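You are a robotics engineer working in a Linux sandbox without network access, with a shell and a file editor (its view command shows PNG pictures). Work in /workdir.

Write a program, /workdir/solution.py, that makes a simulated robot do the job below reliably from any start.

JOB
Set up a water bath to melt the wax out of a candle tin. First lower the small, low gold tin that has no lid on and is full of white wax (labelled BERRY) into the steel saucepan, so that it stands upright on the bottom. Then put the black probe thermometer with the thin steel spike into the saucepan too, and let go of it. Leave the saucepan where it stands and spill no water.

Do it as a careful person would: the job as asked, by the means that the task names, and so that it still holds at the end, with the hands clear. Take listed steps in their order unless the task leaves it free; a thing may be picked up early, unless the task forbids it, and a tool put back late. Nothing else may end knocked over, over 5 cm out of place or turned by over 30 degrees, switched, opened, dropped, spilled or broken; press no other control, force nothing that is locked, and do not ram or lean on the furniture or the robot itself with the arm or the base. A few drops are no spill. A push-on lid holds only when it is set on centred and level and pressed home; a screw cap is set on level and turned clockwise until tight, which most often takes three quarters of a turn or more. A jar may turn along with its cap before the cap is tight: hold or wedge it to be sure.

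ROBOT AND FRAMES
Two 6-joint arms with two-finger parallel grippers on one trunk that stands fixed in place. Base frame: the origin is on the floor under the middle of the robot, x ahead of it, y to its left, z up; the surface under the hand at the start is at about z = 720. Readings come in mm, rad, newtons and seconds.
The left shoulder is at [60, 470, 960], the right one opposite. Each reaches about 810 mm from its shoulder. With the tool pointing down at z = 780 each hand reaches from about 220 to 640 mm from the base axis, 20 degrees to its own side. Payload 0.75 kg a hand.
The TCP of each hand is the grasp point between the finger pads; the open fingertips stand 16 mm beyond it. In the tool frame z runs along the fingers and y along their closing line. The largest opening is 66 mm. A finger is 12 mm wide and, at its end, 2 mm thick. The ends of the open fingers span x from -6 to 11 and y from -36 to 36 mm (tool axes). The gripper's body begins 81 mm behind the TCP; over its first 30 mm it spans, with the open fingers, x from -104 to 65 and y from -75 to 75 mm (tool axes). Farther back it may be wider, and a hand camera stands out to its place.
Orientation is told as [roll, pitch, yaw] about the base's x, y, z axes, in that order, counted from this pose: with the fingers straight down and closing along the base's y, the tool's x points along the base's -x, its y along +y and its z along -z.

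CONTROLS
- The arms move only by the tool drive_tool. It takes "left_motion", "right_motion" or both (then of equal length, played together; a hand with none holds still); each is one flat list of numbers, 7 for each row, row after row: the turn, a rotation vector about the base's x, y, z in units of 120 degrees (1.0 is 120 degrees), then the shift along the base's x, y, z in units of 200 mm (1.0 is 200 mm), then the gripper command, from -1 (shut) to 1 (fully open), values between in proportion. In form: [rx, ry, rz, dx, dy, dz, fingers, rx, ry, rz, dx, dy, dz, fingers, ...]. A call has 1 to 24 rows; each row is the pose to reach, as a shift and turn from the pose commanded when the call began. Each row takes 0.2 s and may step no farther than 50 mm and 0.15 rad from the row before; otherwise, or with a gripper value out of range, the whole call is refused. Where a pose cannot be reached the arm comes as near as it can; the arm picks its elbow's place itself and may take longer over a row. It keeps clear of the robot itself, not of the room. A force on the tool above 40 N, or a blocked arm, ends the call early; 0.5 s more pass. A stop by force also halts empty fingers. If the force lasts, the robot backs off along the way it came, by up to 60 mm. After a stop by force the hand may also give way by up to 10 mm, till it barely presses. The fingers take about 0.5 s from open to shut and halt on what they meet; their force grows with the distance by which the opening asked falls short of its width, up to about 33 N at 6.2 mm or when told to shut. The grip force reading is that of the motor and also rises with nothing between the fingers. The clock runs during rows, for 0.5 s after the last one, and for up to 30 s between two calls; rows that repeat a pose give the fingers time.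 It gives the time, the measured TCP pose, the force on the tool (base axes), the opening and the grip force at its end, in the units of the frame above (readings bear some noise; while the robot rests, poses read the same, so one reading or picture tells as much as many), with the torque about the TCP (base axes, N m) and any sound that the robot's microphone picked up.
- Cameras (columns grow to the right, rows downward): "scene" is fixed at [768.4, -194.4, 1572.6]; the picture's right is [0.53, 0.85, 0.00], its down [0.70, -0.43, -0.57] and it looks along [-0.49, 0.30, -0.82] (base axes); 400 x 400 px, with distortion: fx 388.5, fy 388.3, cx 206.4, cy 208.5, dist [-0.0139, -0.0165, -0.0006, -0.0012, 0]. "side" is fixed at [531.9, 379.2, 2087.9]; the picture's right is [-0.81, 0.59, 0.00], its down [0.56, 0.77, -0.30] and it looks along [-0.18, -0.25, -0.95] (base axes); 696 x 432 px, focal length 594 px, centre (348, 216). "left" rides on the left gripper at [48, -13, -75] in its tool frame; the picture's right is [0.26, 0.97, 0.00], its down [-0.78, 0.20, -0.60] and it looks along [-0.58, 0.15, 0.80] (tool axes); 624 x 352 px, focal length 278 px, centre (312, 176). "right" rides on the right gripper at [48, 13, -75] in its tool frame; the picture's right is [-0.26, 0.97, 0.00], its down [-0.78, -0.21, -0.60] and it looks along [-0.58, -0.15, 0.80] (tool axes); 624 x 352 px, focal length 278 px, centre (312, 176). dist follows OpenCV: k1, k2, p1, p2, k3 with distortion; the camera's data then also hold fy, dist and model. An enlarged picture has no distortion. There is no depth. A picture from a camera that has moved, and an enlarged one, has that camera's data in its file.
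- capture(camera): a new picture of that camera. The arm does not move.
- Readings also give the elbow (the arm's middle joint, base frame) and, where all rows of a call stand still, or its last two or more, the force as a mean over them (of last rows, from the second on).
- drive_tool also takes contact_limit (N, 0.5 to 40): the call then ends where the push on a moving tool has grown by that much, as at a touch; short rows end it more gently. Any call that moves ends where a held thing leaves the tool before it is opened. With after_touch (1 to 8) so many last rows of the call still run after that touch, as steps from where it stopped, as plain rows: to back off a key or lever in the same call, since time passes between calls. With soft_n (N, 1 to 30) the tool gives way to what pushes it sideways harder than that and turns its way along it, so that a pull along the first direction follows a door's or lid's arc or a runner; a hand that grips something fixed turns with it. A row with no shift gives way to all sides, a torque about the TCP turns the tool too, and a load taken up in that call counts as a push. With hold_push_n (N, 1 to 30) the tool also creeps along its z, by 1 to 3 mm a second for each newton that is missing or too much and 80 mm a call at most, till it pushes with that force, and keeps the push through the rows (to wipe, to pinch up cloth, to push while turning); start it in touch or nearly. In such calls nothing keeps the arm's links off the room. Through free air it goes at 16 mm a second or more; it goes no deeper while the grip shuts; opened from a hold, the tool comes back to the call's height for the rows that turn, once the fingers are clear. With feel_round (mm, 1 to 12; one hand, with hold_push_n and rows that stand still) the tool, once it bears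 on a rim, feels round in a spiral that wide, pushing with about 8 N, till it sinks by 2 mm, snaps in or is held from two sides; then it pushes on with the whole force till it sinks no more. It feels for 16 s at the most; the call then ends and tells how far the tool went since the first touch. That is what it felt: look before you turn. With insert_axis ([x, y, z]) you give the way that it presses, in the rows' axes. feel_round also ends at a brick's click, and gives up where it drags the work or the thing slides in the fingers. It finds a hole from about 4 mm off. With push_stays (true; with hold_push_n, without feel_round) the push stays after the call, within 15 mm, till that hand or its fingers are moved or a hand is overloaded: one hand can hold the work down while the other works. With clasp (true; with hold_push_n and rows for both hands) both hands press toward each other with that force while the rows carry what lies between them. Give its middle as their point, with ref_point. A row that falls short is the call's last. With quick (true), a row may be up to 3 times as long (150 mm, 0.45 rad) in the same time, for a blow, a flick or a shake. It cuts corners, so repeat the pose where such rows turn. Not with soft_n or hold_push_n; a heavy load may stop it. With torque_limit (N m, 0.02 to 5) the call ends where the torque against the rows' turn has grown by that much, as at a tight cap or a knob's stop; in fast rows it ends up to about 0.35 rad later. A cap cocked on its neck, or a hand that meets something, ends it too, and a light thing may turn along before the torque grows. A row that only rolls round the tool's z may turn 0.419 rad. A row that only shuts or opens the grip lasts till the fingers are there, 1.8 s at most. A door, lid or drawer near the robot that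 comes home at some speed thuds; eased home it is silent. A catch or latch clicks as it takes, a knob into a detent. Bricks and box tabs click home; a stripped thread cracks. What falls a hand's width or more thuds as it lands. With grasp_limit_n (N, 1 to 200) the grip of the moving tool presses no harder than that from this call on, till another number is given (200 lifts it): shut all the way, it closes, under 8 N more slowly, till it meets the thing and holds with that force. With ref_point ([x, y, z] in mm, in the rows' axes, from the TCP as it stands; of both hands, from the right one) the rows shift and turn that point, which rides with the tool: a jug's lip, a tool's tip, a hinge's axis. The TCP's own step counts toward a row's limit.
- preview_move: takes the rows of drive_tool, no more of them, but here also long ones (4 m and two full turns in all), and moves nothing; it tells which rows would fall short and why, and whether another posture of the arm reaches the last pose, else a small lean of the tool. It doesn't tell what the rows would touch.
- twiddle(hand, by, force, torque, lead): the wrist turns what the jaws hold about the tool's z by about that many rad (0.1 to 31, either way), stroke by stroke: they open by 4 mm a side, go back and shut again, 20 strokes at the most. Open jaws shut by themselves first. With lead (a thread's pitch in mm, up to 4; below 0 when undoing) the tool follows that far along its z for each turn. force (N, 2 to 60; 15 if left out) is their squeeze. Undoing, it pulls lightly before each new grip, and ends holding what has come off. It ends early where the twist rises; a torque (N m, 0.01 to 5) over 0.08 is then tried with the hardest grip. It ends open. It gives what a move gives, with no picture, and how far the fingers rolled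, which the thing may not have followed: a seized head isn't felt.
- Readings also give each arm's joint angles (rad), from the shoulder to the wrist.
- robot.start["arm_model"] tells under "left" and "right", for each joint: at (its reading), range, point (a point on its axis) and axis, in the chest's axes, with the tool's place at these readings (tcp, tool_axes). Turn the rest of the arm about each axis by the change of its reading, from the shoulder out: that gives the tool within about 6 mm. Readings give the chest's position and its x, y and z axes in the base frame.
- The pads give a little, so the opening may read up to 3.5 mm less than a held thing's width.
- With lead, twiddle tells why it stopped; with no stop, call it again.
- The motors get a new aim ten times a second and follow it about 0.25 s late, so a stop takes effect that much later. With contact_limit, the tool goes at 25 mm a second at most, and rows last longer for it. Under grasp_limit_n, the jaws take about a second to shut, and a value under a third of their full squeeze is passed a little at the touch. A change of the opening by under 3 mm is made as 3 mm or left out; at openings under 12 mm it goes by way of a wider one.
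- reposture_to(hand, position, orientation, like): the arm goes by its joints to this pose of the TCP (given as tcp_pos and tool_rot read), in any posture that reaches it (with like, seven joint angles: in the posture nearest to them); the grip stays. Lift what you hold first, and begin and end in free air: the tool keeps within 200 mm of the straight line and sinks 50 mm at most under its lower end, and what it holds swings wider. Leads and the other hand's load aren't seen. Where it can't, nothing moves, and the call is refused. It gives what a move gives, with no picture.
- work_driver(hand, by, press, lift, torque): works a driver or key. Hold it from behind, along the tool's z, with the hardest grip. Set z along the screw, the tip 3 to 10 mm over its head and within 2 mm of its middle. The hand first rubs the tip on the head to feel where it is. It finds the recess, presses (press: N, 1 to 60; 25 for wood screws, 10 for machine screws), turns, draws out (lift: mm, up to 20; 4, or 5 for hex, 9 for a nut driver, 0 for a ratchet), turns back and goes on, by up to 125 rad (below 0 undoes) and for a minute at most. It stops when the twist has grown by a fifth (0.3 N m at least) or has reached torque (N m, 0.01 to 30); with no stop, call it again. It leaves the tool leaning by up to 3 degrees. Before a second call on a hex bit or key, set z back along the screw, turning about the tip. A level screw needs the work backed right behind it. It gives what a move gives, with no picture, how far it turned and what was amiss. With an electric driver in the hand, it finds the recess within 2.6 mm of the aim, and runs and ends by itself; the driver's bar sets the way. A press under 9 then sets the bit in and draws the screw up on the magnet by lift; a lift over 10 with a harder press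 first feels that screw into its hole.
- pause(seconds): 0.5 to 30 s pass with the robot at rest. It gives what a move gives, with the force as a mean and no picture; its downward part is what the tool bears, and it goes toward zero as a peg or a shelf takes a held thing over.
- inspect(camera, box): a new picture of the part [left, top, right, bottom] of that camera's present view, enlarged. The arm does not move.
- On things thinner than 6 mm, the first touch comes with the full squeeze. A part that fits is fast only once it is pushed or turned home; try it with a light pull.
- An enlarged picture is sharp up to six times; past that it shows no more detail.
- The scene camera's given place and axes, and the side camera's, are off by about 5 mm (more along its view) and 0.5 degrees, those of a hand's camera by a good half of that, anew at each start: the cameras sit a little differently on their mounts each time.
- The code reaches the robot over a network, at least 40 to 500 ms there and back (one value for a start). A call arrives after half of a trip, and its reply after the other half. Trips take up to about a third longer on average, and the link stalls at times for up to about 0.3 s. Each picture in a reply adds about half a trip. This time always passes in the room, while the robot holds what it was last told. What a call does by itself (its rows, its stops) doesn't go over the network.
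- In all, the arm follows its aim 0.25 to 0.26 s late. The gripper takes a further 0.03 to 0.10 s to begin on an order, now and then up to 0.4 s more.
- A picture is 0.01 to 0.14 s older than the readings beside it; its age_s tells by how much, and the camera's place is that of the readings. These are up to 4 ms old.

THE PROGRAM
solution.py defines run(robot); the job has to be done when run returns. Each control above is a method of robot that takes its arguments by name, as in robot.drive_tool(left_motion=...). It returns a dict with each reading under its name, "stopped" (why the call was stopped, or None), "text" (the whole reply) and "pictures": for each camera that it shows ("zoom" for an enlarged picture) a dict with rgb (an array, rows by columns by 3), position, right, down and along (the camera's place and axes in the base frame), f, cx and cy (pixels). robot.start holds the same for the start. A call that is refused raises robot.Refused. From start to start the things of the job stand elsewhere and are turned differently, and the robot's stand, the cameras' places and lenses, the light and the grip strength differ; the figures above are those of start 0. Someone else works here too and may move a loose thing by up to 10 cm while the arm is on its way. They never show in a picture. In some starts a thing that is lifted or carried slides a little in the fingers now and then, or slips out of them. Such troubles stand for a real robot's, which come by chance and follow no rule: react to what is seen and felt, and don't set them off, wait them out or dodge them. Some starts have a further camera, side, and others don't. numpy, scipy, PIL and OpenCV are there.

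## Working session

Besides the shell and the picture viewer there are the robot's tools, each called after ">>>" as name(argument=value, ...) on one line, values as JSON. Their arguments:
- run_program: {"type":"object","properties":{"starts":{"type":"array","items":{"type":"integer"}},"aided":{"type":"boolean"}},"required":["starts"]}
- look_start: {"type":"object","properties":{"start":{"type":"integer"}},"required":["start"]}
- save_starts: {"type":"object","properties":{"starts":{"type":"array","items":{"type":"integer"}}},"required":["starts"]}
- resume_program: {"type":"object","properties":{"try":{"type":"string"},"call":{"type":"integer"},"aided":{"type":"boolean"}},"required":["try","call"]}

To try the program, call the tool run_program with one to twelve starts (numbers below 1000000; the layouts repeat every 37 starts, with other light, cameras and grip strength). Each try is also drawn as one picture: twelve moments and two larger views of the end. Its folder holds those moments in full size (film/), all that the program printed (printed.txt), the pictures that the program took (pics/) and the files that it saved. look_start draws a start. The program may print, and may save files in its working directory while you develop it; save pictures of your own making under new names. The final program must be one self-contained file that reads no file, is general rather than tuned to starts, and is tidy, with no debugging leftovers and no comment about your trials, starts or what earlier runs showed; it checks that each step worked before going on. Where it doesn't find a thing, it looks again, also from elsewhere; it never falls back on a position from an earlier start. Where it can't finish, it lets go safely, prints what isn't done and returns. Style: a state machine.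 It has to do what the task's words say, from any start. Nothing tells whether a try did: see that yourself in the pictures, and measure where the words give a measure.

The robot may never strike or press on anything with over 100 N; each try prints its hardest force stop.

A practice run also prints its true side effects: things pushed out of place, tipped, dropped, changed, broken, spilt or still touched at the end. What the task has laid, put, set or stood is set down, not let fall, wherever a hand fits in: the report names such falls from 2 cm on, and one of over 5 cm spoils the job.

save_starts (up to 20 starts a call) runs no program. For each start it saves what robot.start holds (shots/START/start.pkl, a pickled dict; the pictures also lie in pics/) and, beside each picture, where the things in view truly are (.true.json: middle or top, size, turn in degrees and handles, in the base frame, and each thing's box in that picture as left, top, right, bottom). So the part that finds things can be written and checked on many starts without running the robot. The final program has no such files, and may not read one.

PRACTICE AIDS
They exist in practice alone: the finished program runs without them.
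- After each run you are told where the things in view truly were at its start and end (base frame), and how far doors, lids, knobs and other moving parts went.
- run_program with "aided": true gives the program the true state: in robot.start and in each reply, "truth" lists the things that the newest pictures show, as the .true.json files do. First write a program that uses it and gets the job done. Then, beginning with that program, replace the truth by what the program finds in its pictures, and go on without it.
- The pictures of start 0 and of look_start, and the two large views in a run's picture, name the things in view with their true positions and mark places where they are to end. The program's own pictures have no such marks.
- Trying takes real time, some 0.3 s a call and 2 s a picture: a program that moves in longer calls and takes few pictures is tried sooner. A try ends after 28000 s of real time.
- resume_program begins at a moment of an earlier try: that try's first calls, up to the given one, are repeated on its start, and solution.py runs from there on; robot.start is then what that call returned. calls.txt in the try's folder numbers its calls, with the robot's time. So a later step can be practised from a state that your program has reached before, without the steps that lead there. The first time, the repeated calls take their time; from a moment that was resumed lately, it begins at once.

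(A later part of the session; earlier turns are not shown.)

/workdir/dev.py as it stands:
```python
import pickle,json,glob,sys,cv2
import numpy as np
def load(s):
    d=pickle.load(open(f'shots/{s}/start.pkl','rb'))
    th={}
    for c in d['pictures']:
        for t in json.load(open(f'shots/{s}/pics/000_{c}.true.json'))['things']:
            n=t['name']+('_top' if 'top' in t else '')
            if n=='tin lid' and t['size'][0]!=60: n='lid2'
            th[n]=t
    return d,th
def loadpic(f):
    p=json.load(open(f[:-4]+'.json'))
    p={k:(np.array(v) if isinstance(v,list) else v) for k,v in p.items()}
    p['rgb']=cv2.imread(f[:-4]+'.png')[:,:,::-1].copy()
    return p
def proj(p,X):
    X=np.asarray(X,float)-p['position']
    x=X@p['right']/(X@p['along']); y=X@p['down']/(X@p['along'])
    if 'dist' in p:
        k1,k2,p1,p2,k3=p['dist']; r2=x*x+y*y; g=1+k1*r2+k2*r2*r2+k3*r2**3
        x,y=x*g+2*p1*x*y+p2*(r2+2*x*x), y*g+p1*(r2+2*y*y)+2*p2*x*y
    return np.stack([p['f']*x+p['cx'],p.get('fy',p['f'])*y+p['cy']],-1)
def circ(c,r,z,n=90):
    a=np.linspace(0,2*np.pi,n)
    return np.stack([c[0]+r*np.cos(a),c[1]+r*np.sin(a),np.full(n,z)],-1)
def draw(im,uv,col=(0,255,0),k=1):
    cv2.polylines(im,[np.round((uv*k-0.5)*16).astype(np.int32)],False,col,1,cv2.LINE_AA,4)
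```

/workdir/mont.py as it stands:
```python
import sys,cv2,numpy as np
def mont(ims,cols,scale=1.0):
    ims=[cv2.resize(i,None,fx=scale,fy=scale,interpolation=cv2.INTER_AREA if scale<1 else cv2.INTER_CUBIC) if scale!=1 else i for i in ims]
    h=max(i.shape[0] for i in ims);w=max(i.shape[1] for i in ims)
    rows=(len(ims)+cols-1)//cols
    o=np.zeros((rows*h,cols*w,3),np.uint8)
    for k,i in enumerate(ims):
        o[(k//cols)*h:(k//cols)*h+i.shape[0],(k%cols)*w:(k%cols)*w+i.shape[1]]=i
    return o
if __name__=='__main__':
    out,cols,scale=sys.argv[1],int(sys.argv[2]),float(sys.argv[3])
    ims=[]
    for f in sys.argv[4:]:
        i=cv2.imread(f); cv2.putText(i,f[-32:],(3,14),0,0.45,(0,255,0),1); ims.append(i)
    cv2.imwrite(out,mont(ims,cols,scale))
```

>>> run_program(starts=[0,2,4,5,7,12,14,24], aided=true)

```text
start 0: the program ran to its end; ended at 58 s after 65 calls; force stops 0; side effects: none; picture: runs/005_start0/film.png
truly, at the start (base frame, mm): candle tin middle [517.0, -96.0, 738.0], turned 122.0 degrees; saucepan top [457.0, 323.0, 726.0], turned -163.0 degrees; probe thermometer middle [280.0, -33.0, 728.0], turned 118.0 degrees; saucepan middle [388.0, 302.0, 763.0], turned -163.0 degrees; tin lid middle [400.0, -250.0, 726.0], turned -90.0 degrees
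truly, at the end (base frame, mm): candle tin middle [517.0, -96.0, 738.0], turned 122.0 degrees; saucepan top [457.0, 323.0, 726.0], turned -163.0 degrees; probe thermometer middle [280.0, -33.0, 728.0], turned 118.0 degrees; saucepan middle [388.0, 302.0, 763.0], turned -163.0 degrees; thermometer hold button middle [298.0, -67.0, 738.0], slid to -0.0 (shut 0.0, open 1.0); thermometer power button middle [315.0, -100.0, 738.0], slid to -0.0 (shut 0.0, open 1.0); tin lid middle [400.0, -250.0, 726.0], turned -90.0 degrees; crumpled tissue middle [605.0, 74.0, 729.0], its own corners [[578.0, 110.0, 726.0], [584.0, 47.0, 720.0], [632.0, 44.0, 720.0], [626.0, 99.0, 721.0]], 61% lying open; notebook cover middle [638.0, -290.0, 726.0], turned to -0.0 degrees (shut 0.0, open 178.0); notebook middle [638.0, -290.0, 723.0], turned -76.0 degrees; paper tissue middle [665.0, -237.0, 720.0], its own corners [[593.0, -224.0, 720.0], [647.0, -308.0, 720.0], [736.0, -251.0, 720.0], [683.0, -167.0, 720.0]], 100% lying open; scale power button middle [707.0, -83.0, 744.0], slid to -0.0 (shut 0.0, open 1.0); scale tare button middle [710.0, -100.0, 744.0], slid to -0.0 (shut 0.0, open 1.0); scale light button middle [712.0, -117.0, 744.0], slid to -0.0 (shut 0.0, open 1.0)
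truly, parts that move: notebook cover turns from 0 (shut) to 178 (open) degrees: -0 at the start, -0 to -0 on the way, -0 at the end; thermometer power button slides from 0 (shut) to 1 (open) mm: -0 at the start, -0 to -0 on the way, -0 at the end; thermometer hold button slides from 0 (shut) to 1 (open) mm: -0 at the start, -0 to -0 on the way, -0 at the end; gas knob turns from 0 (shut) to -120 (open) degrees: -0 at the start, -0 to -0 on the way, -0 at the end; lighter button slides from 0 (shut) to 4 (open) mm: -0 at the start, -0 to -0 on the way, -0 at the end; scale power button slides from 0 (shut) to 1 (open) mm: -0 at the start, -0 to -0 on the way, -0 at the end; scale tare button slides from 0 (shut) to 1 (open) mm: -0 at the start, -0 to -0 on the way, -0 at the end; scale light button slides from 0 (shut) to 1 (open) mm: -0 at the start, -0 to -0 on the way, -0 at the end

start 2: the program ran to its end; ended at 65 s after 65 calls; force stops 0; side effects: none; picture: runs/005_start2/film.png
truly, at the start (base frame, mm): candle tin middle [513.0, -129.0, 738.0], turned -128.0 degrees; saucepan top [391.0, 134.0, 726.0], turned -152.0 degrees; probe thermometer middle [356.0, -133.0, 728.0], turned -164.0 degrees; saucepan middle [327.0, 100.0, 763.0], turned -152.0 degrees; tin lid middle [350.0, -350.0, 726.0], turned -90.0 degrees; spoon middle [540.0, -535.0, 729.0], turned 6.0 degrees; notebook cover middle [588.0, -390.0, 726.0], turned to -0.0 degrees (shut 0.0, open 178.0); notebook middle [588.0, -390.0, 723.0], turned -75.0 degrees; fresh tissue middle [529.0, -650.0, 721.0], its own corners [[481.0, -595.0, 721.0], [470.0, -694.0, 720.0], [573.0, -705.0, 720.0], [582.0, -605.0, 720.0]], 100% lying open; paper tissue middle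 [615.0, -337.0, 720.0], its own corners [[543.0, -323.0, 720.0], [597.0, -408.0, 720.0], [687.0, -351.0, 720.0], [633.0, -266.0, 720.0]], 100% lying open; crumpled tissue middle [555.0, -26.0, 729.0], its own corners [[528.0, 10.0, 726.0], [534.0, -53.0, 720.0], [582.0, -56.0, 720.0], [576.0, -1.0, 721.0]], 61% lying open; tin lid middle [695.0, -650.0, 769.0], turned -50.0 degrees; tin lid middle [745.0, -565.0, 769.0], turned -90.0 degrees
truly, at the end (base frame, mm): candle tin middle [487.0, -187.0, 738.0], turned -126.0 degrees; saucepan top [391.0, 134.0, 726.0], turned -152.0 degrees; probe thermometer middle [356.0, -133.0, 728.0], turned -164.0 degrees; saucepan middle [327.0, 100.0, 763.0], turned -152.0 degrees; thermometer hold button middle [393.0, -123.0, 738.0], slid to -0.0 (shut 0.0, open 1.0); thermometer power button middle [429.0, -113.0, 738.0], slid to -0.0 (shut 0.0, open 1.0); crumpled tissue middle [555.0, -26.0, 729.0], its own corners [[528.0, 10.0, 726.0], [534.0, -53.0, 720.0], [582.0, -56.0, 720.0], [576.0, -1.0, 721.0]], 61% lying open; tin lid middle [350.0, -350.0, 726.0], turned -90.0 degrees; scale power button middle [657.0, -183.0, 744.0], slid to -0.0 (shut 0.0, open 1.0); scale tare button middle [660.0, -200.0, 744.0], slid to -0.0 (shut 0.0, open 1.0); scale light button middle [662.0, -217.0, 744.0], slid to -0.0 (shut 0.0, open 1.0); lighter middle [644.0, 18.0, 726.0], turned -60.0 degrees; lighter button middle [667.0, -10.0, 726.0], slid to -0.0 (shut 0.0, open 4.0); paper tissue middle [615.0, -337.0, 720.0], its own corners [[543.0, -323.0, 720.0], [597.0, -408.0, 720.0], [687.0, -351.0, 720.0], [633.0, -266.0, 720.0]], 100% lying open; wooden stick middle [734.0, -97.0, 765.0], turned -108.0 degrees; kitchen scale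 middle [719.0, -161.0, 741.0], turned -83.0 degrees
truly, parts that move: notebook cover turns from 0 (shut) to 178 (open) degrees: -0 at the start, -0 to -0 on the way, -0 at the end; thermometer power button slides from 0 (shut) to 1 (open) mm: -0 at the start, -0 to -0 on the way, -0 at the end; thermometer hold button slides from 0 (shut) to 1 (open) mm: -0 at the start, -0 to -0 on the way, -0 at the end; lighter button slides from 0 (shut) to 4 (open) mm: -0 at the start, -0 to -0 on the way, -0 at the end; gas knob turns from 0 (shut) to -120 (open) degrees: -0 at the start, -0 to -0 on the way, -0 at the end; scale power button slides from 0 (shut) to 1 (open) mm: -0 at the start, -0 to -0 on the way, -0 at the end; scale tare button slides from 0 (shut) to 1 (open) mm: -0 at the start, -0 to -0 on the way, -0 at the end; scale light button slides from 0 (shut) to 1 (open) mm: -0 at the start, -0 to -0 on the way, -0 at the end

start 4: the program ran to its end; ended at 80 s after 65 calls; force stops 0; side effects: none; picture: runs/005_start4/film.png
truly, at the start (base frame, mm): candle tin middle [367.0, -125.0, 738.0], turned 133.0 degrees; saucepan top [405.0, 134.0, 726.0], turned -9.0 degrees; probe thermometer middle [510.0, -141.0, 728.0], turned 101.0 degrees; saucepan middle [476.0, 123.0, 763.0], turned -9.0 degrees; tin lid middle [450.0, -400.0, 726.0], turned -90.0 degrees; crumpled tissue middle [655.0, -76.0, 729.0], its own corners [[627.0, -40.0, 726.0], [634.0, -103.0, 720.0], [682.0, -106.0, 720.0], [676.0, -51.0, 721.0]], 61% lying open
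truly, at the end (base frame, mm): candle tin middle [367.0, -125.0, 738.0], turned 133.0 degrees; saucepan top [405.0, 134.0, 726.0], turned -9.0 degrees; probe thermometer middle [558.0, -184.0, 728.0], turned 99.0 degrees; saucepan middle [476.0, 123.0, 763.0], turned -9.0 degrees; thermometer hold button middle [565.0, -222.0, 738.0], slid to -0.0 (shut 0.0, open 1.0); crumpled tissue middle [655.0, -76.0, 729.0], its own corners [[627.0, -40.0, 726.0], [634.0, -103.0, 720.0], [682.0, -106.0, 720.0], [676.0, -51.0, 721.0]], 61% lying open; tin lid middle [450.0, -400.0, 726.0], turned -90.0 degrees; scale power button middle [757.0, -233.0, 744.0], slid to -0.0 (shut 0.0, open 1.0); scale tare button middle [759.0, -250.0, 744.0], slid to -0.0 (shut 0.0, open 1.0); scale light button middle [762.0, -267.0, 744.0], slid to -0.0 (shut 0.0, open 1.0); paper tissue middle [715.0, -387.0, 720.0], its own corners [[643.0, -374.0, 720.0], [697.0, -458.0, 720.0], [786.0, -401.0, 720.0], [733.0, -317.0, 720.0]], 100% lying open; lighter middle [744.0, -32.0, 726.0], turned -60.0 degrees; lighter button middle [767.0, -60.0, 726.0], slid to -0.0 (shut 0.0, open 4.0); notebook cover middle [688.0, -440.0, 726.0], turned to -0.0 degrees (shut 0.0, open 178.0); notebook middle [688.0, -440.0, 723.0], turned -76.0 degrees; kitchen scale middle [819.0, -211.0, 741.0], turned -83.0 degrees
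truly, parts that move: notebook cover turns from 0 (shut) to 178 (open) degrees: -0 at the start, -0 to -0 on the way, -0 at the end; thermometer power button slides from 0 (shut) to 1 (open) mm: -0 at the start, -0 to -0 on the way, -0 at the end; thermometer hold button slides from 0 (shut) to 1 (open) mm: -0 at the start, -0 to -0 on the way, -0 at the end; lighter button slides from 0 (shut) to 4 (open) mm: -0 at the start, -0 to -0 on the way, -0 at the end; scale power button slides from 0 (shut) to 1 (open) mm: -0 at the start, -0 to -0 on the way, -0 at the end; scale tare button slides from 0 (shut) to 1 (open) mm: -0 at the start, -0 to -0 on the way, -0 at the end; scale light button slides from 0 (shut) to 1 (open) mm: -0 at the start, -0 to -0 on the way, -0 at the end

start 5: the program ran to its end; ended at 60 s after 65 calls; force stops 0; side effects: none; picture: runs/005_start5/film.png
truly, at the start (base frame, mm): candle tin middle [396.0, -67.0, 738.0], turned -159.0 degrees; saucepan top [374.0, 153.0, 726.0], turned 94.0 degrees; probe thermometer middle [374.0, -192.0, 728.0], turned -17.0 degrees; saucepan middle [370.0, 225.0, 763.0], turned 94.0 degrees; tin lid middle [350.0, -300.0, 726.0], turned -90.0 degrees; notebook cover middle [588.0, -340.0, 726.0], turned to -0.0 degrees (shut 0.0, open 178.0); notebook middle [588.0, -340.0, 723.0], turned -76.0 degrees; paper tissue middle [615.0, -287.0, 720.0], its own corners [[543.0, -274.0, 720.0], [597.0, -358.0, 720.0], [686.0, -301.0, 720.0], [633.0, -217.0, 720.0]], 100% lying open; scale tare button middle [659.0, -150.0, 744.0], slid to -0.0 (shut 0.0, open 1.0); scale light button middle [662.0, -167.0, 744.0], slid to -0.0 (shut 0.0, open 1.0); scale power button middle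 [657.0, -133.0, 744.0], slid to -0.0 (shut 0.0, open 1.0); crumpled tissue middle [555.0, 24.0, 729.0], its own corners [[528.0, 60.0, 726.0], [534.0, -3.0, 720.0], [582.0, -6.0, 720.0], [576.0, 49.0, 721.0]], 61% lying open; rag middle [701.0, -224.0, 730.0], its own corners [[655.0, -192.0, 724.0], [675.0, -253.0, 722.0], [739.0, -259.0, 725.0], [738.0, -193.0, 726.0]], 54% lying open; kitchen scale middle [719.0, -111.0, 741.0], turned -83.0 degrees; spoon middle [540.0, -485.0, 729.0], turned 6.0 degrees; wooden stick middle [734.0, -47.0, 765.0], turned -108.0 degrees
truly, at the end (base frame, mm): candle tin middle [439.0, -100.0, 738.0], turned -159.0 degrees; saucepan top [374.0, 153.0, 726.0], turned 94.0 degrees; probe thermometer middle [374.0, -192.0, 728.0], turned -17.0 degrees; saucepan middle [370.0, 225.0, 763.0], turned 94.0 degrees; thermometer hold button middle [337.0, -181.0, 738.0], slid to -0.0 (shut 0.0, open 1.0); thermometer power button middle [302.0, -170.0, 738.0], slid to -0.0 (shut 0.0, open 1.0); tin lid middle [350.0, -300.0, 726.0], turned -90.0 degrees; notebook cover middle [588.0, -340.0, 726.0], turned to -0.0 degrees (shut 0.0, open 178.0); crumpled tissue middle [555.0, 24.0, 729.0], its own corners [[528.0, 60.0, 726.0], [534.0, -3.0, 720.0], [582.0, -6.0, 720.0], [576.0, 49.0, 721.0]], 61% lying open; notebook middle [588.0, -340.0, 723.0], turned -76.0 degrees; paper tissue middle [615.0, -287.0, 720.0], its own corners [[543.0, -274.0, 720.0], [597.0, -358.0, 720.0], [686.0, -301.0, 720.0], [633.0, -217.0, 720.0]], 100% lying open; scale power button middle [657.0, -133.0, 744.0], slid to -0.0 (shut 0.0, open 1.0); scale tare button middle [659.0, -150.0, 744.0], slid to -0.0 (shut 0.0, open 1.0); scale light button middle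 [662.0, -167.0, 744.0], slid to -0.0 (shut 0.0, open 1.0); rag middle [701.0, -224.0, 730.0], its own corners [[655.0, -192.0, 724.0], [675.0, -253.0, 722.0], [739.0, -259.0, 725.0], [738.0, -193.0, 726.0]], 54% lying open; spoon middle [540.0, -485.0, 729.0], turned 6.0 degrees
truly, parts that move: notebook cover turns from 0 (shut) to 178 (open) degrees: -0 at the start, -0 to -0 on the way, -0 at the end; scale tare button slides from 0 (shut) to 1 (open) mm: -0 at the start, -0 to -0 on the way, -0 at the end; scale light button slides from 0 (shut) to 1 (open) mm: -0 at the start, -0 to -0 on the way, -0 at the end; scale power button slides from 0 (shut) to 1 (open) mm: -0 at the start, -0 to -0 on the way, -0 at the end; thermometer hold button slides from 0 (shut) to 1 (open) mm: -0 at the start, -0 to -0 on the way, -0 at the end; thermometer power button slides from 0 (shut) to 1 (open) mm: -0 at the start, -0 to -0 on the way, -0 at the end; lighter button slides from 0 (shut) to 4 (open) mm: -0 at the start, -0 to -0 on the way, -0 at the end; gas knob turns from 0 (shut) to -120 (open) degrees: -0 at the start, -0 to -0 on the way, -0 at the end

start 7: the program ran to its end; ended at 89 s after 65 calls; force stops 0; side effects: none; picture: runs/005_start7/film.png
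truly, at the start (base frame, mm): candle tin middle [344.0, -40.0, 738.0], turned -165.0 degrees; saucepan top [449.0, 208.0, 726.0], turned 167.0 degrees; probe thermometer middle [509.0, -76.0, 728.0], turned -1.0 degrees; saucepan middle [379.0, 224.0, 763.0], turned 167.0 degrees; tin lid middle [400.0, -300.0, 726.0], turned -90.0 degrees
truly, at the end (base frame, mm): candle tin middle [344.0, -40.0, 738.0], turned -165.0 degrees; saucepan top [449.0, 208.0, 726.0], turned 167.0 degrees; probe thermometer middle [509.0, -76.0, 728.0], turned -1.0 degrees; saucepan middle [379.0, 224.0, 763.0], turned 167.0 degrees; thermometer hold button middle [471.0, -75.0, 738.0], slid to -0.0 (shut 0.0, open 1.0); thermometer power button middle [433.0, -74.0, 738.0], slid to -0.0 (shut 0.0, open 1.0); crumpled tissue middle [605.0, 24.0, 729.0], its own corners [[578.0, 60.0, 726.0], [584.0, -3.0, 720.0], [632.0, -6.0, 720.0], [626.0, 49.0, 721.0]], 61% lying open; tin lid middle [400.0, -300.0, 726.0], turned -90.0 degrees; scale power button middle [707.0, -133.0, 744.0], slid to -0.0 (shut 0.0, open 1.0); scale tare button middle [709.0, -150.0, 744.0], slid to -0.0 (shut 0.0, open 1.0); scale light button middle [712.0, -167.0, 744.0], slid to -0.0 (shut 0.0, open 1.0); lighter middle [694.0, 68.0, 726.0], turned -60.0 degrees; lighter button middle [717.0, 40.0, 726.0], slid to -0.0 (shut 0.0, open 4.0); paper tissue middle [665.0, -287.0, 720.0], its own corners [[593.0, -274.0, 720.0], [647.0, -358.0, 720.0], [736.0, -301.0, 720.0], [683.0, -217.0, 720.0]], 100% lying open; wooden stick middle [784.0, -47.0, 765.0], turned -108.0 degrees; kitchen scale middle [769.0, -111.0, 741.0], turned -83.0 degrees
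truly, parts that move: notebook cover turns from 0 (shut) to 178 (open) degrees: -0 at the start, -0 to -0 on the way, -0 at the end; thermometer power button slides from 0 (shut) to 1 (open) mm: -0 at the start, -0 to -0 on the way, -0 at the end; thermometer hold button slides from 0 (shut) to 1 (open) mm: -0 at the start, -0 to -0 on the way, -0 at the end; gas knob turns from 0 (shut) to -120 (open) degrees: -0 at the start, -0 to -0 on the way, -0 at the end; lighter button slides from 0 (shut) to 4 (open) mm: -0 at the start, -0 to -0 on the way, -0 at the end; scale power button slides from 0 (shut) to 1 (open) mm: -0 at the start, -0 to -0 on the way, -0 at the end; scale tare button slides from 0 (shut) to 1 (open) mm: -0 at the start, -0 to -0 on the way, -0 at the end; scale light button slides from 0 (shut) to 1 (open) mm: -0 at the start, -0 to -0 on the way, -0 at the end

start 12: the program ran to its end; ended at 64 s after 65 calls; force stops 0; side effects: none; picture: runs/005_start12/film.png
truly, at the start (base frame, mm): candle tin middle [381.0, -17.0, 738.0], turned 29.0 degrees; saucepan top [502.0, 281.0, 726.0], turned -178.0 degrees; probe thermometer middle [567.0, -79.0, 728.0], turned -53.0 degrees; saucepan middle [430.0, 278.0, 763.0], turned -178.0 degrees; tin lid middle [400.0, -250.0, 726.0], turned -90.0 degrees; crumpled tissue middle [605.0, 74.0, 729.0], its own corners [[578.0, 110.0, 726.0], [584.0, 47.0, 720.0], [632.0, 44.0, 720.0], [626.0, 99.0, 721.0]], 61% lying open; scale power button middle [707.0, -83.0, 744.0], slid to -0.0 (shut 0.0, open 1.0); scale tare button middle [710.0, -100.0, 744.0], slid to -0.0 (shut 0.0, open 1.0); scale light button middle [712.0, -117.0, 744.0], slid to -0.0 (shut 0.0,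 open 1.0)
truly, at the end (base frame, mm): candle tin middle [381.0, -17.0, 738.0], turned 29.0 degrees; saucepan top [502.0, 281.0, 726.0], turned -178.0 degrees; probe thermometer middle [567.0, -79.0, 728.0], turned -53.0 degrees; saucepan middle [430.0, 278.0, 763.0], turned -178.0 degrees; thermometer hold button middle [544.0, -48.0, 738.0], slid to -0.0 (shut 0.0, open 1.0); thermometer power button middle [521.0, -19.0, 738.0], slid to -0.0 (shut 0.0, open 1.0); crumpled tissue middle [605.0, 74.0, 729.0], its own corners [[578.0, 110.0, 726.0], [584.0, 47.0, 720.0], [632.0, 44.0, 720.0], [626.0, 99.0, 721.0]], 61% lying open; scale power button middle [707.0, -83.0, 744.0], slid to -0.0 (shut 0.0, open 1.0); scale tare button middle [710.0, -100.0, 744.0], slid to -0.0 (shut 0.0, open 1.0); scale light button middle [712.0, -117.0, 744.0], slid to -0.0 (shut 0.0, open 1.0); lighter button middle [717.0, 90.0, 726.0], slid to -0.0 (shut 0.0, open 4.0); wooden stick middle [784.0, 3.0, 765.0], turned -108.0 degrees; kitchen scale middle [769.0, -61.0, 741.0], turned -83.0 degrees; lighter middle [694.0, 118.0, 726.0], turned -60.0 degrees; paper tissue middle [665.0, -237.0, 720.0], its own corners [[593.0, -224.0, 720.0], [647.0, -308.0, 720.0], [736.0, -251.0, 720.0], [683.0, -167.0, 720.0]], 100% lying open; tin lid middle [400.0, -250.0, 726.0], turned -90.0 degrees
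truly, parts that move: scale power button slides from 0 (shut) to 1 (open) mm: -0 at the start, -0 to -0 on the way, -0 at the end; scale tare button slides from 0 (shut) to 1 (open) mm: -0 at the start, -0 to -0 on the way, -0 at the end; scale light button slides from 0 (shut) to 1 (open) mm: -0 at the start, -0 to -0 on the way, -0 at the end; notebook cover turns from 0 (shut) to 178 (open) degrees: -0 at the start, -0 to -0 on the way, -0 at the end; lighter button slides from 0 (shut) to 4 (open) mm: -0 at the start, -0 to -0 on the way, -0 at the end; gas knob turns from 0 (shut) to -120 (open) degrees: -0 at the start, -0 to -0 on the way, -0 at the end; thermometer hold button slides from 0 (shut) to 1 (open) mm: -0 at the start, -0 to -0 on the way, -0 at the end; thermometer power button slides from 0 (shut) to 1 (open) mm: -0 at the start, -0 to -0 on the way, -0 at the end

start 14: the program ran to its end; ended at 62 s after 65 calls; force stops 0; side effects: none; picture: runs/005_start14/film.png
truly, at the start (base frame, mm): candle tin middle [404.0, -119.0, 738.0], turned -152.0 degrees; saucepan top [448.0, 64.0, 726.0], turned 169.0 degrees; probe thermometer middle [524.0, -175.0, 728.0], turned 75.0 degrees; saucepan middle [377.0, 77.0, 763.0], turned 169.0 degrees; tin lid middle [400.0, -350.0, 726.0], turned -90.0 degrees; notebook cover middle [638.0, -390.0, 726.0], turned to -0.0 degrees (shut 0.0, open 178.0); notebook middle [638.0, -390.0, 723.0], turned -76.0 degrees; paper tissue middle [665.0, -337.0, 720.0], its own corners [[593.0, -324.0, 720.0], [647.0, -408.0, 720.0], [736.0, -351.0, 720.0], [683.0, -267.0, 720.0]], 100% lying open; scale light button middle [712.0, -217.0, 744.0], slid to -0.0 (shut 0.0, open 1.0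); scale tare button middle [709.0, -200.0, 744.0], slid to -0.0 (shut 0.0, open 1.0); scale power button middle [707.0, -183.0, 744.0], slid to -0.0 (shut 0.0, open 1.0); crumpled tissue middle [605.0, -26.0, 729.0], its own corners [[578.0, 10.0, 726.0], [584.0, -53.0, 720.0], [632.0, -56.0, 720.0], [626.0, -1.0, 721.0]], 61% lying open; rag middle [751.0, -274.0, 730.0], its own corners [[705.0, -242.0, 724.0], [725.0, -303.0, 722.0], [789.0, -309.0, 725.0], [788.0, -243.0, 726.0]], 54% lying open; spoon middle [590.0, -535.0, 729.0], turned 6.0 degrees
truly, at the end (base frame, mm): candle tin middle [404.0, -119.0, 738.0], turned -152.0 degrees; saucepan top [448.0, 64.0, 726.0], turned 169.0 degrees; probe thermometer middle [524.0, -175.0, 728.0], turned 75.0 degrees; saucepan middle [377.0, 77.0, 763.0], turned 169.0 degrees; thermometer hold button middle [514.0, -212.0, 738.0], slid to -0.0 (shut 0.0, open 1.0); thermometer power button middle [504.0, -248.0, 738.0], slid to -0.0 (shut 0.0, open 1.0); tin lid middle [400.0, -350.0, 726.0], turned -90.0 degrees; scale tare button middle [709.0, -200.0, 744.0], slid to -0.0 (shut 0.0, open 1.0); scale power button middle [707.0, -183.0, 744.0], slid to -0.0 (shut 0.0, open 1.0); scale light button middle [712.0, -217.0, 744.0], slid to -0.0 (shut 0.0, open 1.0); paper tissue middle [665.0, -337.0, 720.0], its own corners [[593.0, -324.0, 720.0], [647.0, -408.0, 720.0], [736.0, -351.0, 720.0], [683.0, -267.0, 720.0]], 100% lying open; notebook cover middle [638.0, -390.0, 726.0], turned to -0.0 degrees (shut 0.0, open 178.0); notebook middle [638.0, -390.0, 723.0], turned -76.0 degrees; crumpled tissue middle [605.0, -26.0, 729.0], its own corners [[578.0, 10.0, 726.0], [584.0, -53.0, 720.0], [632.0, -56.0, 720.0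], [626.0, -1.0, 721.0]], 61% lying open; rag middle [751.0, -274.0, 730.0], its own corners [[705.0, -242.0, 724.0], [725.0, -303.0, 722.0], [789.0, -309.0, 725.0], [788.0, -243.0, 726.0]], 54% lying open; kitchen scale middle [769.0, -161.0, 741.0], turned -83.0 degrees
truly, parts that move: notebook cover turns from 0 (shut) to 178 (open) degrees: -0 at the start, -0 to -0 on the way, -0 at the end; scale light button slides from 0 (shut) to 1 (open) mm: -0 at the start, -0 to -0 on the way, -0 at the end; scale tare button slides from 0 (shut) to 1 (open) mm: -0 at the start, -0 to -0 on the way, -0 at the end; scale power button slides from 0 (shut) to 1 (open) mm: -0 at the start, -0 to -0 on the way, -0 at the end; thermometer power button slides from 0 (shut) to 1 (open) mm: -0 at the start, -0 to -0 on the way, -0 at the end; thermometer hold button slides from 0 (shut) to 1 (open) mm: -0 at the start, -0 to -0 on the way, -0 at the end; lighter button slides from 0 (shut) to 4 (open) mm: -0 at the start, -0 to -0 on the way, -0 at the end

start 24: the program ran to its end; ended at 65 s after 65 calls; force stops 0; side effects: none; picture: runs/005_start24/film.png
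truly, at the start (base frame, mm): candle tin middle [322.0, -79.0, 738.0], turned -91.0 degrees; saucepan top [405.0, 173.0, 726.0], turned 3.0 degrees; probe thermometer middle [469.0, -50.0, 728.0], turned 129.0 degrees; saucepan middle [477.0, 176.0, 763.0], turned 3.0 degrees; tin lid middle [400.0, -300.0, 726.0], turned -90.0 degrees; crumpled tissue middle [605.0, 24.0, 729.0], its own corners [[578.0, 60.0, 726.0], [584.0, -3.0, 720.0], [632.0, -6.0, 720.0], [626.0, 49.0, 721.0]], 61% lying open; scale power button middle [707.0, -133.0, 744.0], slid to -0.0 (shut 0.0, open 1.0); scale tare button middle [710.0, -150.0, 744.0], slid to -0.0 (shut 0.0, open 1.0); scale light button middle [712.0, -167.0, 744.0], slid to -0.0 (shut 0.0, open 1.0)
truly, at the end (base frame, mm): candle tin middle [322.0, -79.0, 738.0], turned -91.0 degrees; saucepan top [405.0, 173.0, 726.0], turned 3.0 degrees; probe thermometer middle [469.0, -50.0, 728.0], turned 129.0 degrees; saucepan middle [477.0, 176.0, 763.0], turned 3.0 degrees; thermometer hold button middle [493.0, -80.0, 738.0], slid to -0.0 (shut 0.0, open 1.0); thermometer power button middle [517.0, -109.0, 738.0], slid to -0.0 (shut 0.0, open 1.0); crumpled tissue middle [605.0, 24.0, 729.0], its own corners [[578.0, 60.0, 726.0], [584.0, -3.0, 720.0], [632.0, -6.0, 720.0], [626.0, 49.0, 721.0]], 61% lying open; tin lid middle [400.0, -300.0, 726.0], turned -90.0 degrees; lighter middle [694.0, 68.0, 726.0], turned -60.0 degrees; lighter button middle [717.0, 40.0, 726.0], slid to -0.0 (shut 0.0, open 4.0); paper tissue middle [665.0, -287.0, 720.0], its own corners [[593.0, -273.0, 720.0], [647.0, -358.0, 720.0], [737.0, -301.0, 720.0], [683.0, -216.0, 720.0]], 100% lying open; kitchen scale middle [769.0,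 -111.0, 741.0], turned -83.0 degrees; notebook cover middle [638.0, -340.0, 726.0], turned to -0.0 degrees (shut 0.0, open 178.0); notebook middle [638.0, -340.0, 723.0], turned -75.0 degrees; wooden stick middle [786.0, 28.0, 765.0], turned -148.0 degrees; plastic bowl middle [778.0, 26.0, 742.0], turned -90.0 degrees
truly, parts that move: scale power button slides from 0 (shut) to 1 (open) mm: -0 at the start, -0 to -0 on the way, -0 at the end; scale tare button slides from 0 (shut) to 1 (open) mm: -0 at the start, -0 to -0 on the way, -0 at the end; scale light button slides from 0 (shut) to 1 (open) mm: -0 at the start, -0 to -0 on the way, -0 at the end; notebook cover turns from 0 (shut) to 178 (open) degrees: -0 at the start, -0 to -0 on the way, -0 at the end; thermometer power button slides from 0 (shut) to 1 (open) mm: -0 at the start, -0 to -0 on the way, -0 at the end; lighter button slides from 0 (shut) to 4 (open) mm: -0 at the start, -0 to -0 on the way, -0 at the end; thermometer hold button slides from 0 (shut) to 1 (open) mm: -0 at the start, -0 to -0 on the way, -0 at the end
```

```bash
cd /workdir; cat > t3.py <<'E'
from dev import *
from mont import mont
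ims=[]
for s in [0,4,12,24]:
    D=pickle.load(open(f'runs/005_start{s}/data.pkl','rb'))
    L=[p for t,p,_,_ in D['pics'] if t=='left:pan'];T=[p for t,p,_,_ in D['pics'] if t=='right:tin'];H=[p for t,p,_,_ in D['pics'] if t=='right:thermo']
    ims+=[p['rgb'][:,:,::-1] for p in (L[1],L[5],T[1],T[3],H[1],H[3])]
cv2.imwrite('v/a.png',mont(ims,4,0.75))
E
python3 t3.py
```

```text
(no output)
```

View /workdir/v/a.png

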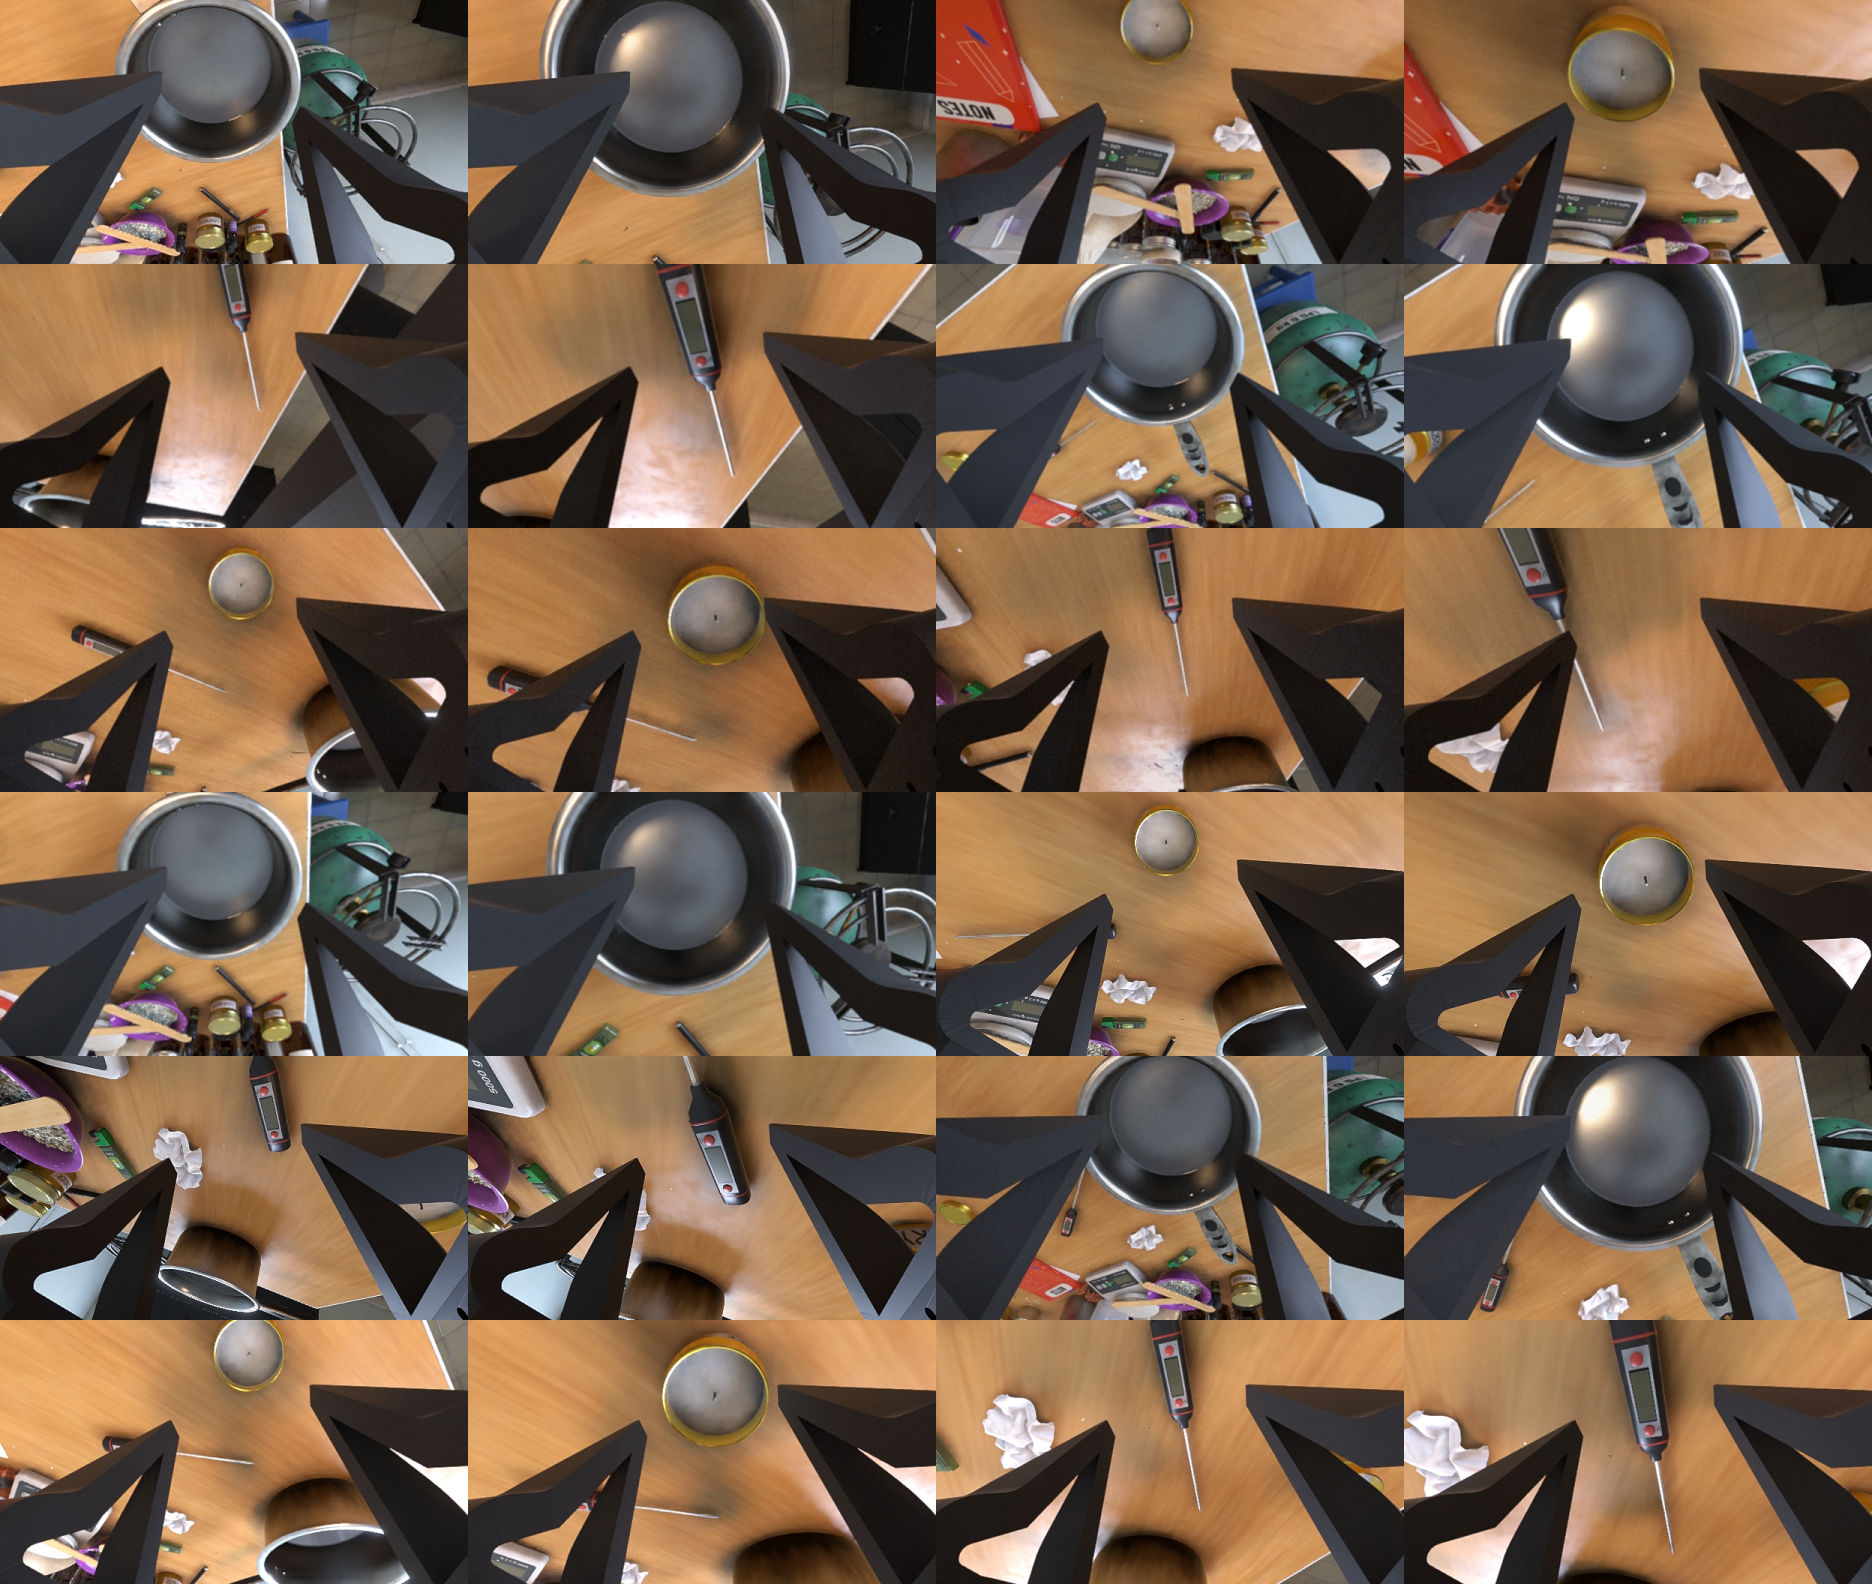

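```bash
cd /workdir; cat > p0.py <<'E'
import numpy as np, cv2
from scipy.spatial.transform import Rotation
from scipy.optimize import least_squares
from scipy.ndimage import gaussian_filter1d
def turn(v): return Rotation.from_rotvec(v).as_matrix()
def turn_of(R): return Rotation.from_matrix(R).as_rotvec()
def unit(v): return v/np.linalg.norm(v,axis=-1,keepdims=True)
class View:
    def __init__(s,p):
        s.rgb=np.asarray(p['rgb']); s.pos=np.array(p['position'],float)
        s.axes=np.array([p['right'],p['down'],p['along']],float)
        s.f=np.array([p['f'],p.get('fy',p['f'])]); s.c=np.array([p['cx'],p['cy']]); s.dist=p.get('dist')
        l=np.log(cv2.GaussianBlur(s.rgb.astype(np.float32),(0,0),0.7)+20)
        s.feat=np.dstack([l.mean(2),l[...,2]-l[...,0],l[...,1]-l[...,0]])
    def project(s,X):
        q=(np.asarray(X,float)-s.pos)@s.axes.T
        xy=q[...,:2]/np.maximum(q[...,2:],1.0)
        if s.dist is not None:
            k1,k2,p1,p2,k3=s.dist; x,y=xy[...,0],xy[...,1]; r2=np.minimum(x*x+y*y,1.0); g=1+r2*(k1+r2*(k2+r2*k3))
            xy=np.stack([x*g+2*p1*x*y+p2*(r2+2*x*x), y*g+p1*(r2+2*y*y)+2*p2*x*y],-1)
        return xy*s.f+s.c-0.5
    def sample(s,im,uv):
        uv=np.clip(uv,-9,9999).astype(np.float32)
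        return cv2.remap(im,uv[...,0],uv[...,1],cv2.INTER_LINEAR,borderValue=(np.nan,)*4)
def ring(c,R,r,h,n=72,da=0):
    a=np.linspace(0,2*np.pi,n,endpoint=False)+da
    return c+np.stack([r*np.cos(a),r*np.sin(a),np.full(n,h)],-1)@R.T
def through(v,pts,c,R,h):
    """radius at which the sight lines to pts cross the plane at height h"""
    e=(v.pos-c)@R; q=(pts-c)@R
    t=(h-e[2])/(q[:,2]-e[2])
    return np.linalg.norm((e+t[:,None]*(q-e))[:,:2],axis=1)
def fit(v,model,x0,sig,reaches,least=0.03):
    x=np.array(x0,float); sig=np.array(sig,float)
    for reach in reaches:
        P,Q,Wt,vis=model(x)
        uv=v.project(P); nrm=v.project(Q)-uv; 
        mm=np.median(np.linalg.norm(nrm,axis=1)); nrm=unit(nrm)
        k=int(np.ceil(max(reach*mm,2.5)*2))+2; t=np.arange(-k,k+1)*0.5
        prof=v.sample(v.feat,uv[:,None]+t[None,:,None]*nrm[:,None])
        g=np.einsum('ntc,nc->nt',prof[:,4:]-prof[:,:-4],Wt); t=t[2:-2]
        ok=vis&np.isfinite(g).all(1); g=np.nan_to_num(g)
        j=np.clip(np.argmax(g*(1-0.4*(t/t[-1])**2),1),1,len(t)-2); i=np.arange(len(j))
        a,b,c=g[i,j-1],g[i,j],g[i,j+1]
        off=t[j]+0.25*np.clip((a-c)/np.minimum(a-2*b+c,-1e-6),-2,2)
        use=ok&(b>least); tgt=uv+off[:,None]*nrm
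        sc=max(0.5,reach*mm/4)
        def res(y): return np.einsum('nc,nc->n',v.project(model(y)[0])-tgt,nrm)[use]
        for _ in range(4):
            r=res(x); J=np.stack([(res(x+d)-r)/1e-3 for d in np.diag(sig)*1e-3],1)
            w=1/(1+(r/sc)**2)/sc**2
            H=J.T@(J*w[:,None])+np.eye(len(x))
            x=x-sig*np.linalg.solve(H,J.T@(w*r)+(x-x0)/sig)
    r=res(x)
    return x,np.linalg.inv(H)*np.outer(sig,sig),np.sum(np.abs(r)<max(1.0,0.5*mm))/len(uv),tgt[use],r
E
cat > t4.py <<'E'
from dev import load,draw
from p0 import *
import pickle
from mont import mont
def panmodel(v,dims=None):
    def m(x):
        c=np.array([x[0],x[1],720+x[2]]);R=turn([x[3],x[4],0])
        ro,ho,rw,hw=dims if dims else x[5:9]
        P=np.vstack([ring(c,R,ro,ho),ring(c,R,rw,hw)]);Q=np.vstack([ring(c,R,ro-1,ho),ring(c,R,rw-1,hw)])
        W=np.array([[0,1,0]]*72+[[1,0,0]]*72,float)
        vis=np.r_[np.ones(72,bool),through(v,P[72:],c,R,ho)<80]
        return P,Q,W,vis
    return m
def tinmodel(v,dims=None):
    def m(x):
        c=np.array([x[0],x[1],720+x[2]]);R=turn([x[3],x[4],0])
        ro,ho,rw,hw=dims if dims else x[5:9]
        P=np.vstack([ring(c,R,ro,ho),ring(c,R,rw,hw)]);Q=np.vstack([ring(c,R,ro-1,ho),ring(c,R,rw-1,hw)])
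        W=np.array([[0,1,0]]*144,float)
        vis=np.r_[through(v,P[:72],c,R,hw)<rw-1,through(v,P[72:],c,R,ho)<ro-1]
        return P,Q,W,vis
    return m
if __name__=='__main__':
  np.set_printoptions(precision=2,suppress=True,linewidth=150)
  ims=[]
  for kind,mod,d0,nm in(('pan',panmodel,[94.5,85,80,22],'saucepan_top'),('tin',tinmodel,[26.5,35,26.5,24],'candle tin')):
   A=[]
   for s in [0,2,4,5,7,12,14,24]:
    D=pickle.load(open(f'runs/005_start{s}/data.pkl','rb')); _,th=load(s)
    for t,p,_,_ in D['pics']:
        if t.endswith('zoom:'+kind):
            v=View(p); c=th[nm].get('top') or th[nm]['centre']
            x0=[c[0],c[1],0,0,0]+d0
            x,_,_,_,_=fit(v,mod(v,d0),x0[:5],[15,15,.01,1e-4,1e-4],[14,8,4,2])
            x,C,q,e,r=fit(v,mod(v),list(x)+d0,[15,15,.01,1e-4,1e-4,5,.01,5,5],[3,2,1,1])
            print(s,t,x[:2]-c[:2],x[5:],round(q,2),'view angle',np.degrees(np.arccos(-unit(np.array(c)-v.pos)[2])).round())
            A.append(x[5:])
            if s in(0,4,7):
                im=v.rgb[:,:,::-1].copy()
                for u in e: cv2.circle(im,tuple(np.round(u).astype(int)),1,(0,255,0),-1)
                ims.append(im[:400,im.shape[1]//2-200:][:,:400])
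   print(np.median(A,0))
  cv2.imwrite('v/a.png',mont(ims,4))
E
python3 t4.py
```

```text
0 scene:zoom:pan [1.52 3.22] [95.47 85.   79.35 16.9 ] 0.49 view angle 36.0
0 side:zoom:pan [-1.26  0.48] [96.9  85.   81.39 21.96] 0.69 view angle 4.0
2 scene:zoom:pan [  1.75 -11.43] [94.12 85.   81.41 18.32] 0.44 view angle 37.0
2 side:zoom:pan [-3.34 -0.48] [96.75 85.   81.85 11.43] 0.74 view angle 22.0
4 scene:zoom:pan [2.67 0.66] [96.11 85.   81.42 12.54] 0.53 view angle 42.0
4 side:zoom:pan [ 0.24 -2.91] [97.17 85.   80.34 21.61] 0.76 view angle 11.0
5 scene:zoom:pan [5.84 4.53] [94.8  85.   82.07 17.42] 0.39 view angle 38.0
5 side:zoom:pan [-10.73 -11.76] [95.94 85.   81.04 19.05] 0.68 view angle 2.0
7 scene:zoom:pan [ 7.88 -2.74] [95.85 85.   82.   10.37] 0.65 view angle 33.0
7 side:zoom:pan [2.86 2.38] [96.76 85.   81.59 16.76] 0.74 view angle 5.0
12 scene:zoom:pan [-7.81 -2.85] [96.19 85.   82.61 17.24] 0.45 view angle 37.0
12 side:zoom:pan [-3.36 -2.19] [96.79 85.   81.96 12.91] 0.68 view angle 18.0
14 scene:zoom:pan [-4.75  6.64] [95.36 85.   82.45 14.94] 0.4 view angle 39.0
14 side:zoom:pan [0.67 4.93] [97.37 85.   82.53 11.59] 0.71 view angle 19.0
24 scene:zoom:pan [-9.39 -1.37] [95.27 85.   81.62 16.04] 0.51 view angle 46.0
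24 side:zoom:pan [-2.75  1.22] [96.97 85.   82.15 12.21] 0.72 view angle 20.0
[96.15 85.   81.73 16.4 ]
0 scene:zoom:tin [2.53 7.32] [27.45 35.   30.85 11.8 ] 0.38 view angle 18.0
0 side:zoom:tin [-2.18  1.48] [26.57 35.   29.08 24.97] 0.24 view angle 19.0
2 scene:zoom:tin [  1.53 -13.89] [26.82 35.   28.1  24.76] 0.39 view angle 44.0
2 side:zoom:tin [-3.51 -0.23] [27.84 35.   29.75 20.1 ] 0.36 view angle 27.0
4 scene:zoom:tin [1.26 3.03] [28.23 35.   28.72 21.15] 0.4 view angle 36.0
4 side:zoom:tin [ 1.27 -3.64] [27.09 35.   28.33 25.97] 0.37 view angle 26.0
5 scene:zoom:tin [5.76 1.12] [27.2  35.   28.05 23.79] 0.4 view angle 46.0
5 side:zoom:tin [-10.26 -12.74] [26.5  35.   27.59 24.06] 0.23 view angle 9.0
7 scene:zoom:tin [ 7.31 -0.78] [28.63 35.   28.48 19.98] 0.39 view angle 31.0
7 side:zoom:tin [1.22 1.52] [27.97 35.   27.4  28.2 ] 0.34 view angle 14.0
12 scene:zoom:tin [-12.62 -11.23] [27.17 35.   28.27 24.11] 0.39 view angle 51.0
12 side:zoom:tin [-4.61 -1.49] [28.49 35.   29.65 15.74] 0.33 view angle 18.0
14 scene:zoom:tin [-7.66  7.26] [28.52 35.   28.36 22.42] 0.38 view angle 37.0
14 side:zoom:tin [0.34 4.24] [27.79 35.   27.62 21.82] 0.15 view angle 14.0
24 scene:zoom:tin [-13.21  -6.09] [27.2  35.   27.89 23.59] 0.37 view angle 56.0
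24 side:zoom:tin [-4.6   1.54] [26.5  35.   27.63 24.  ] 0.22 view angle 13.0
[27.33 35.   28.3  23.69]
```

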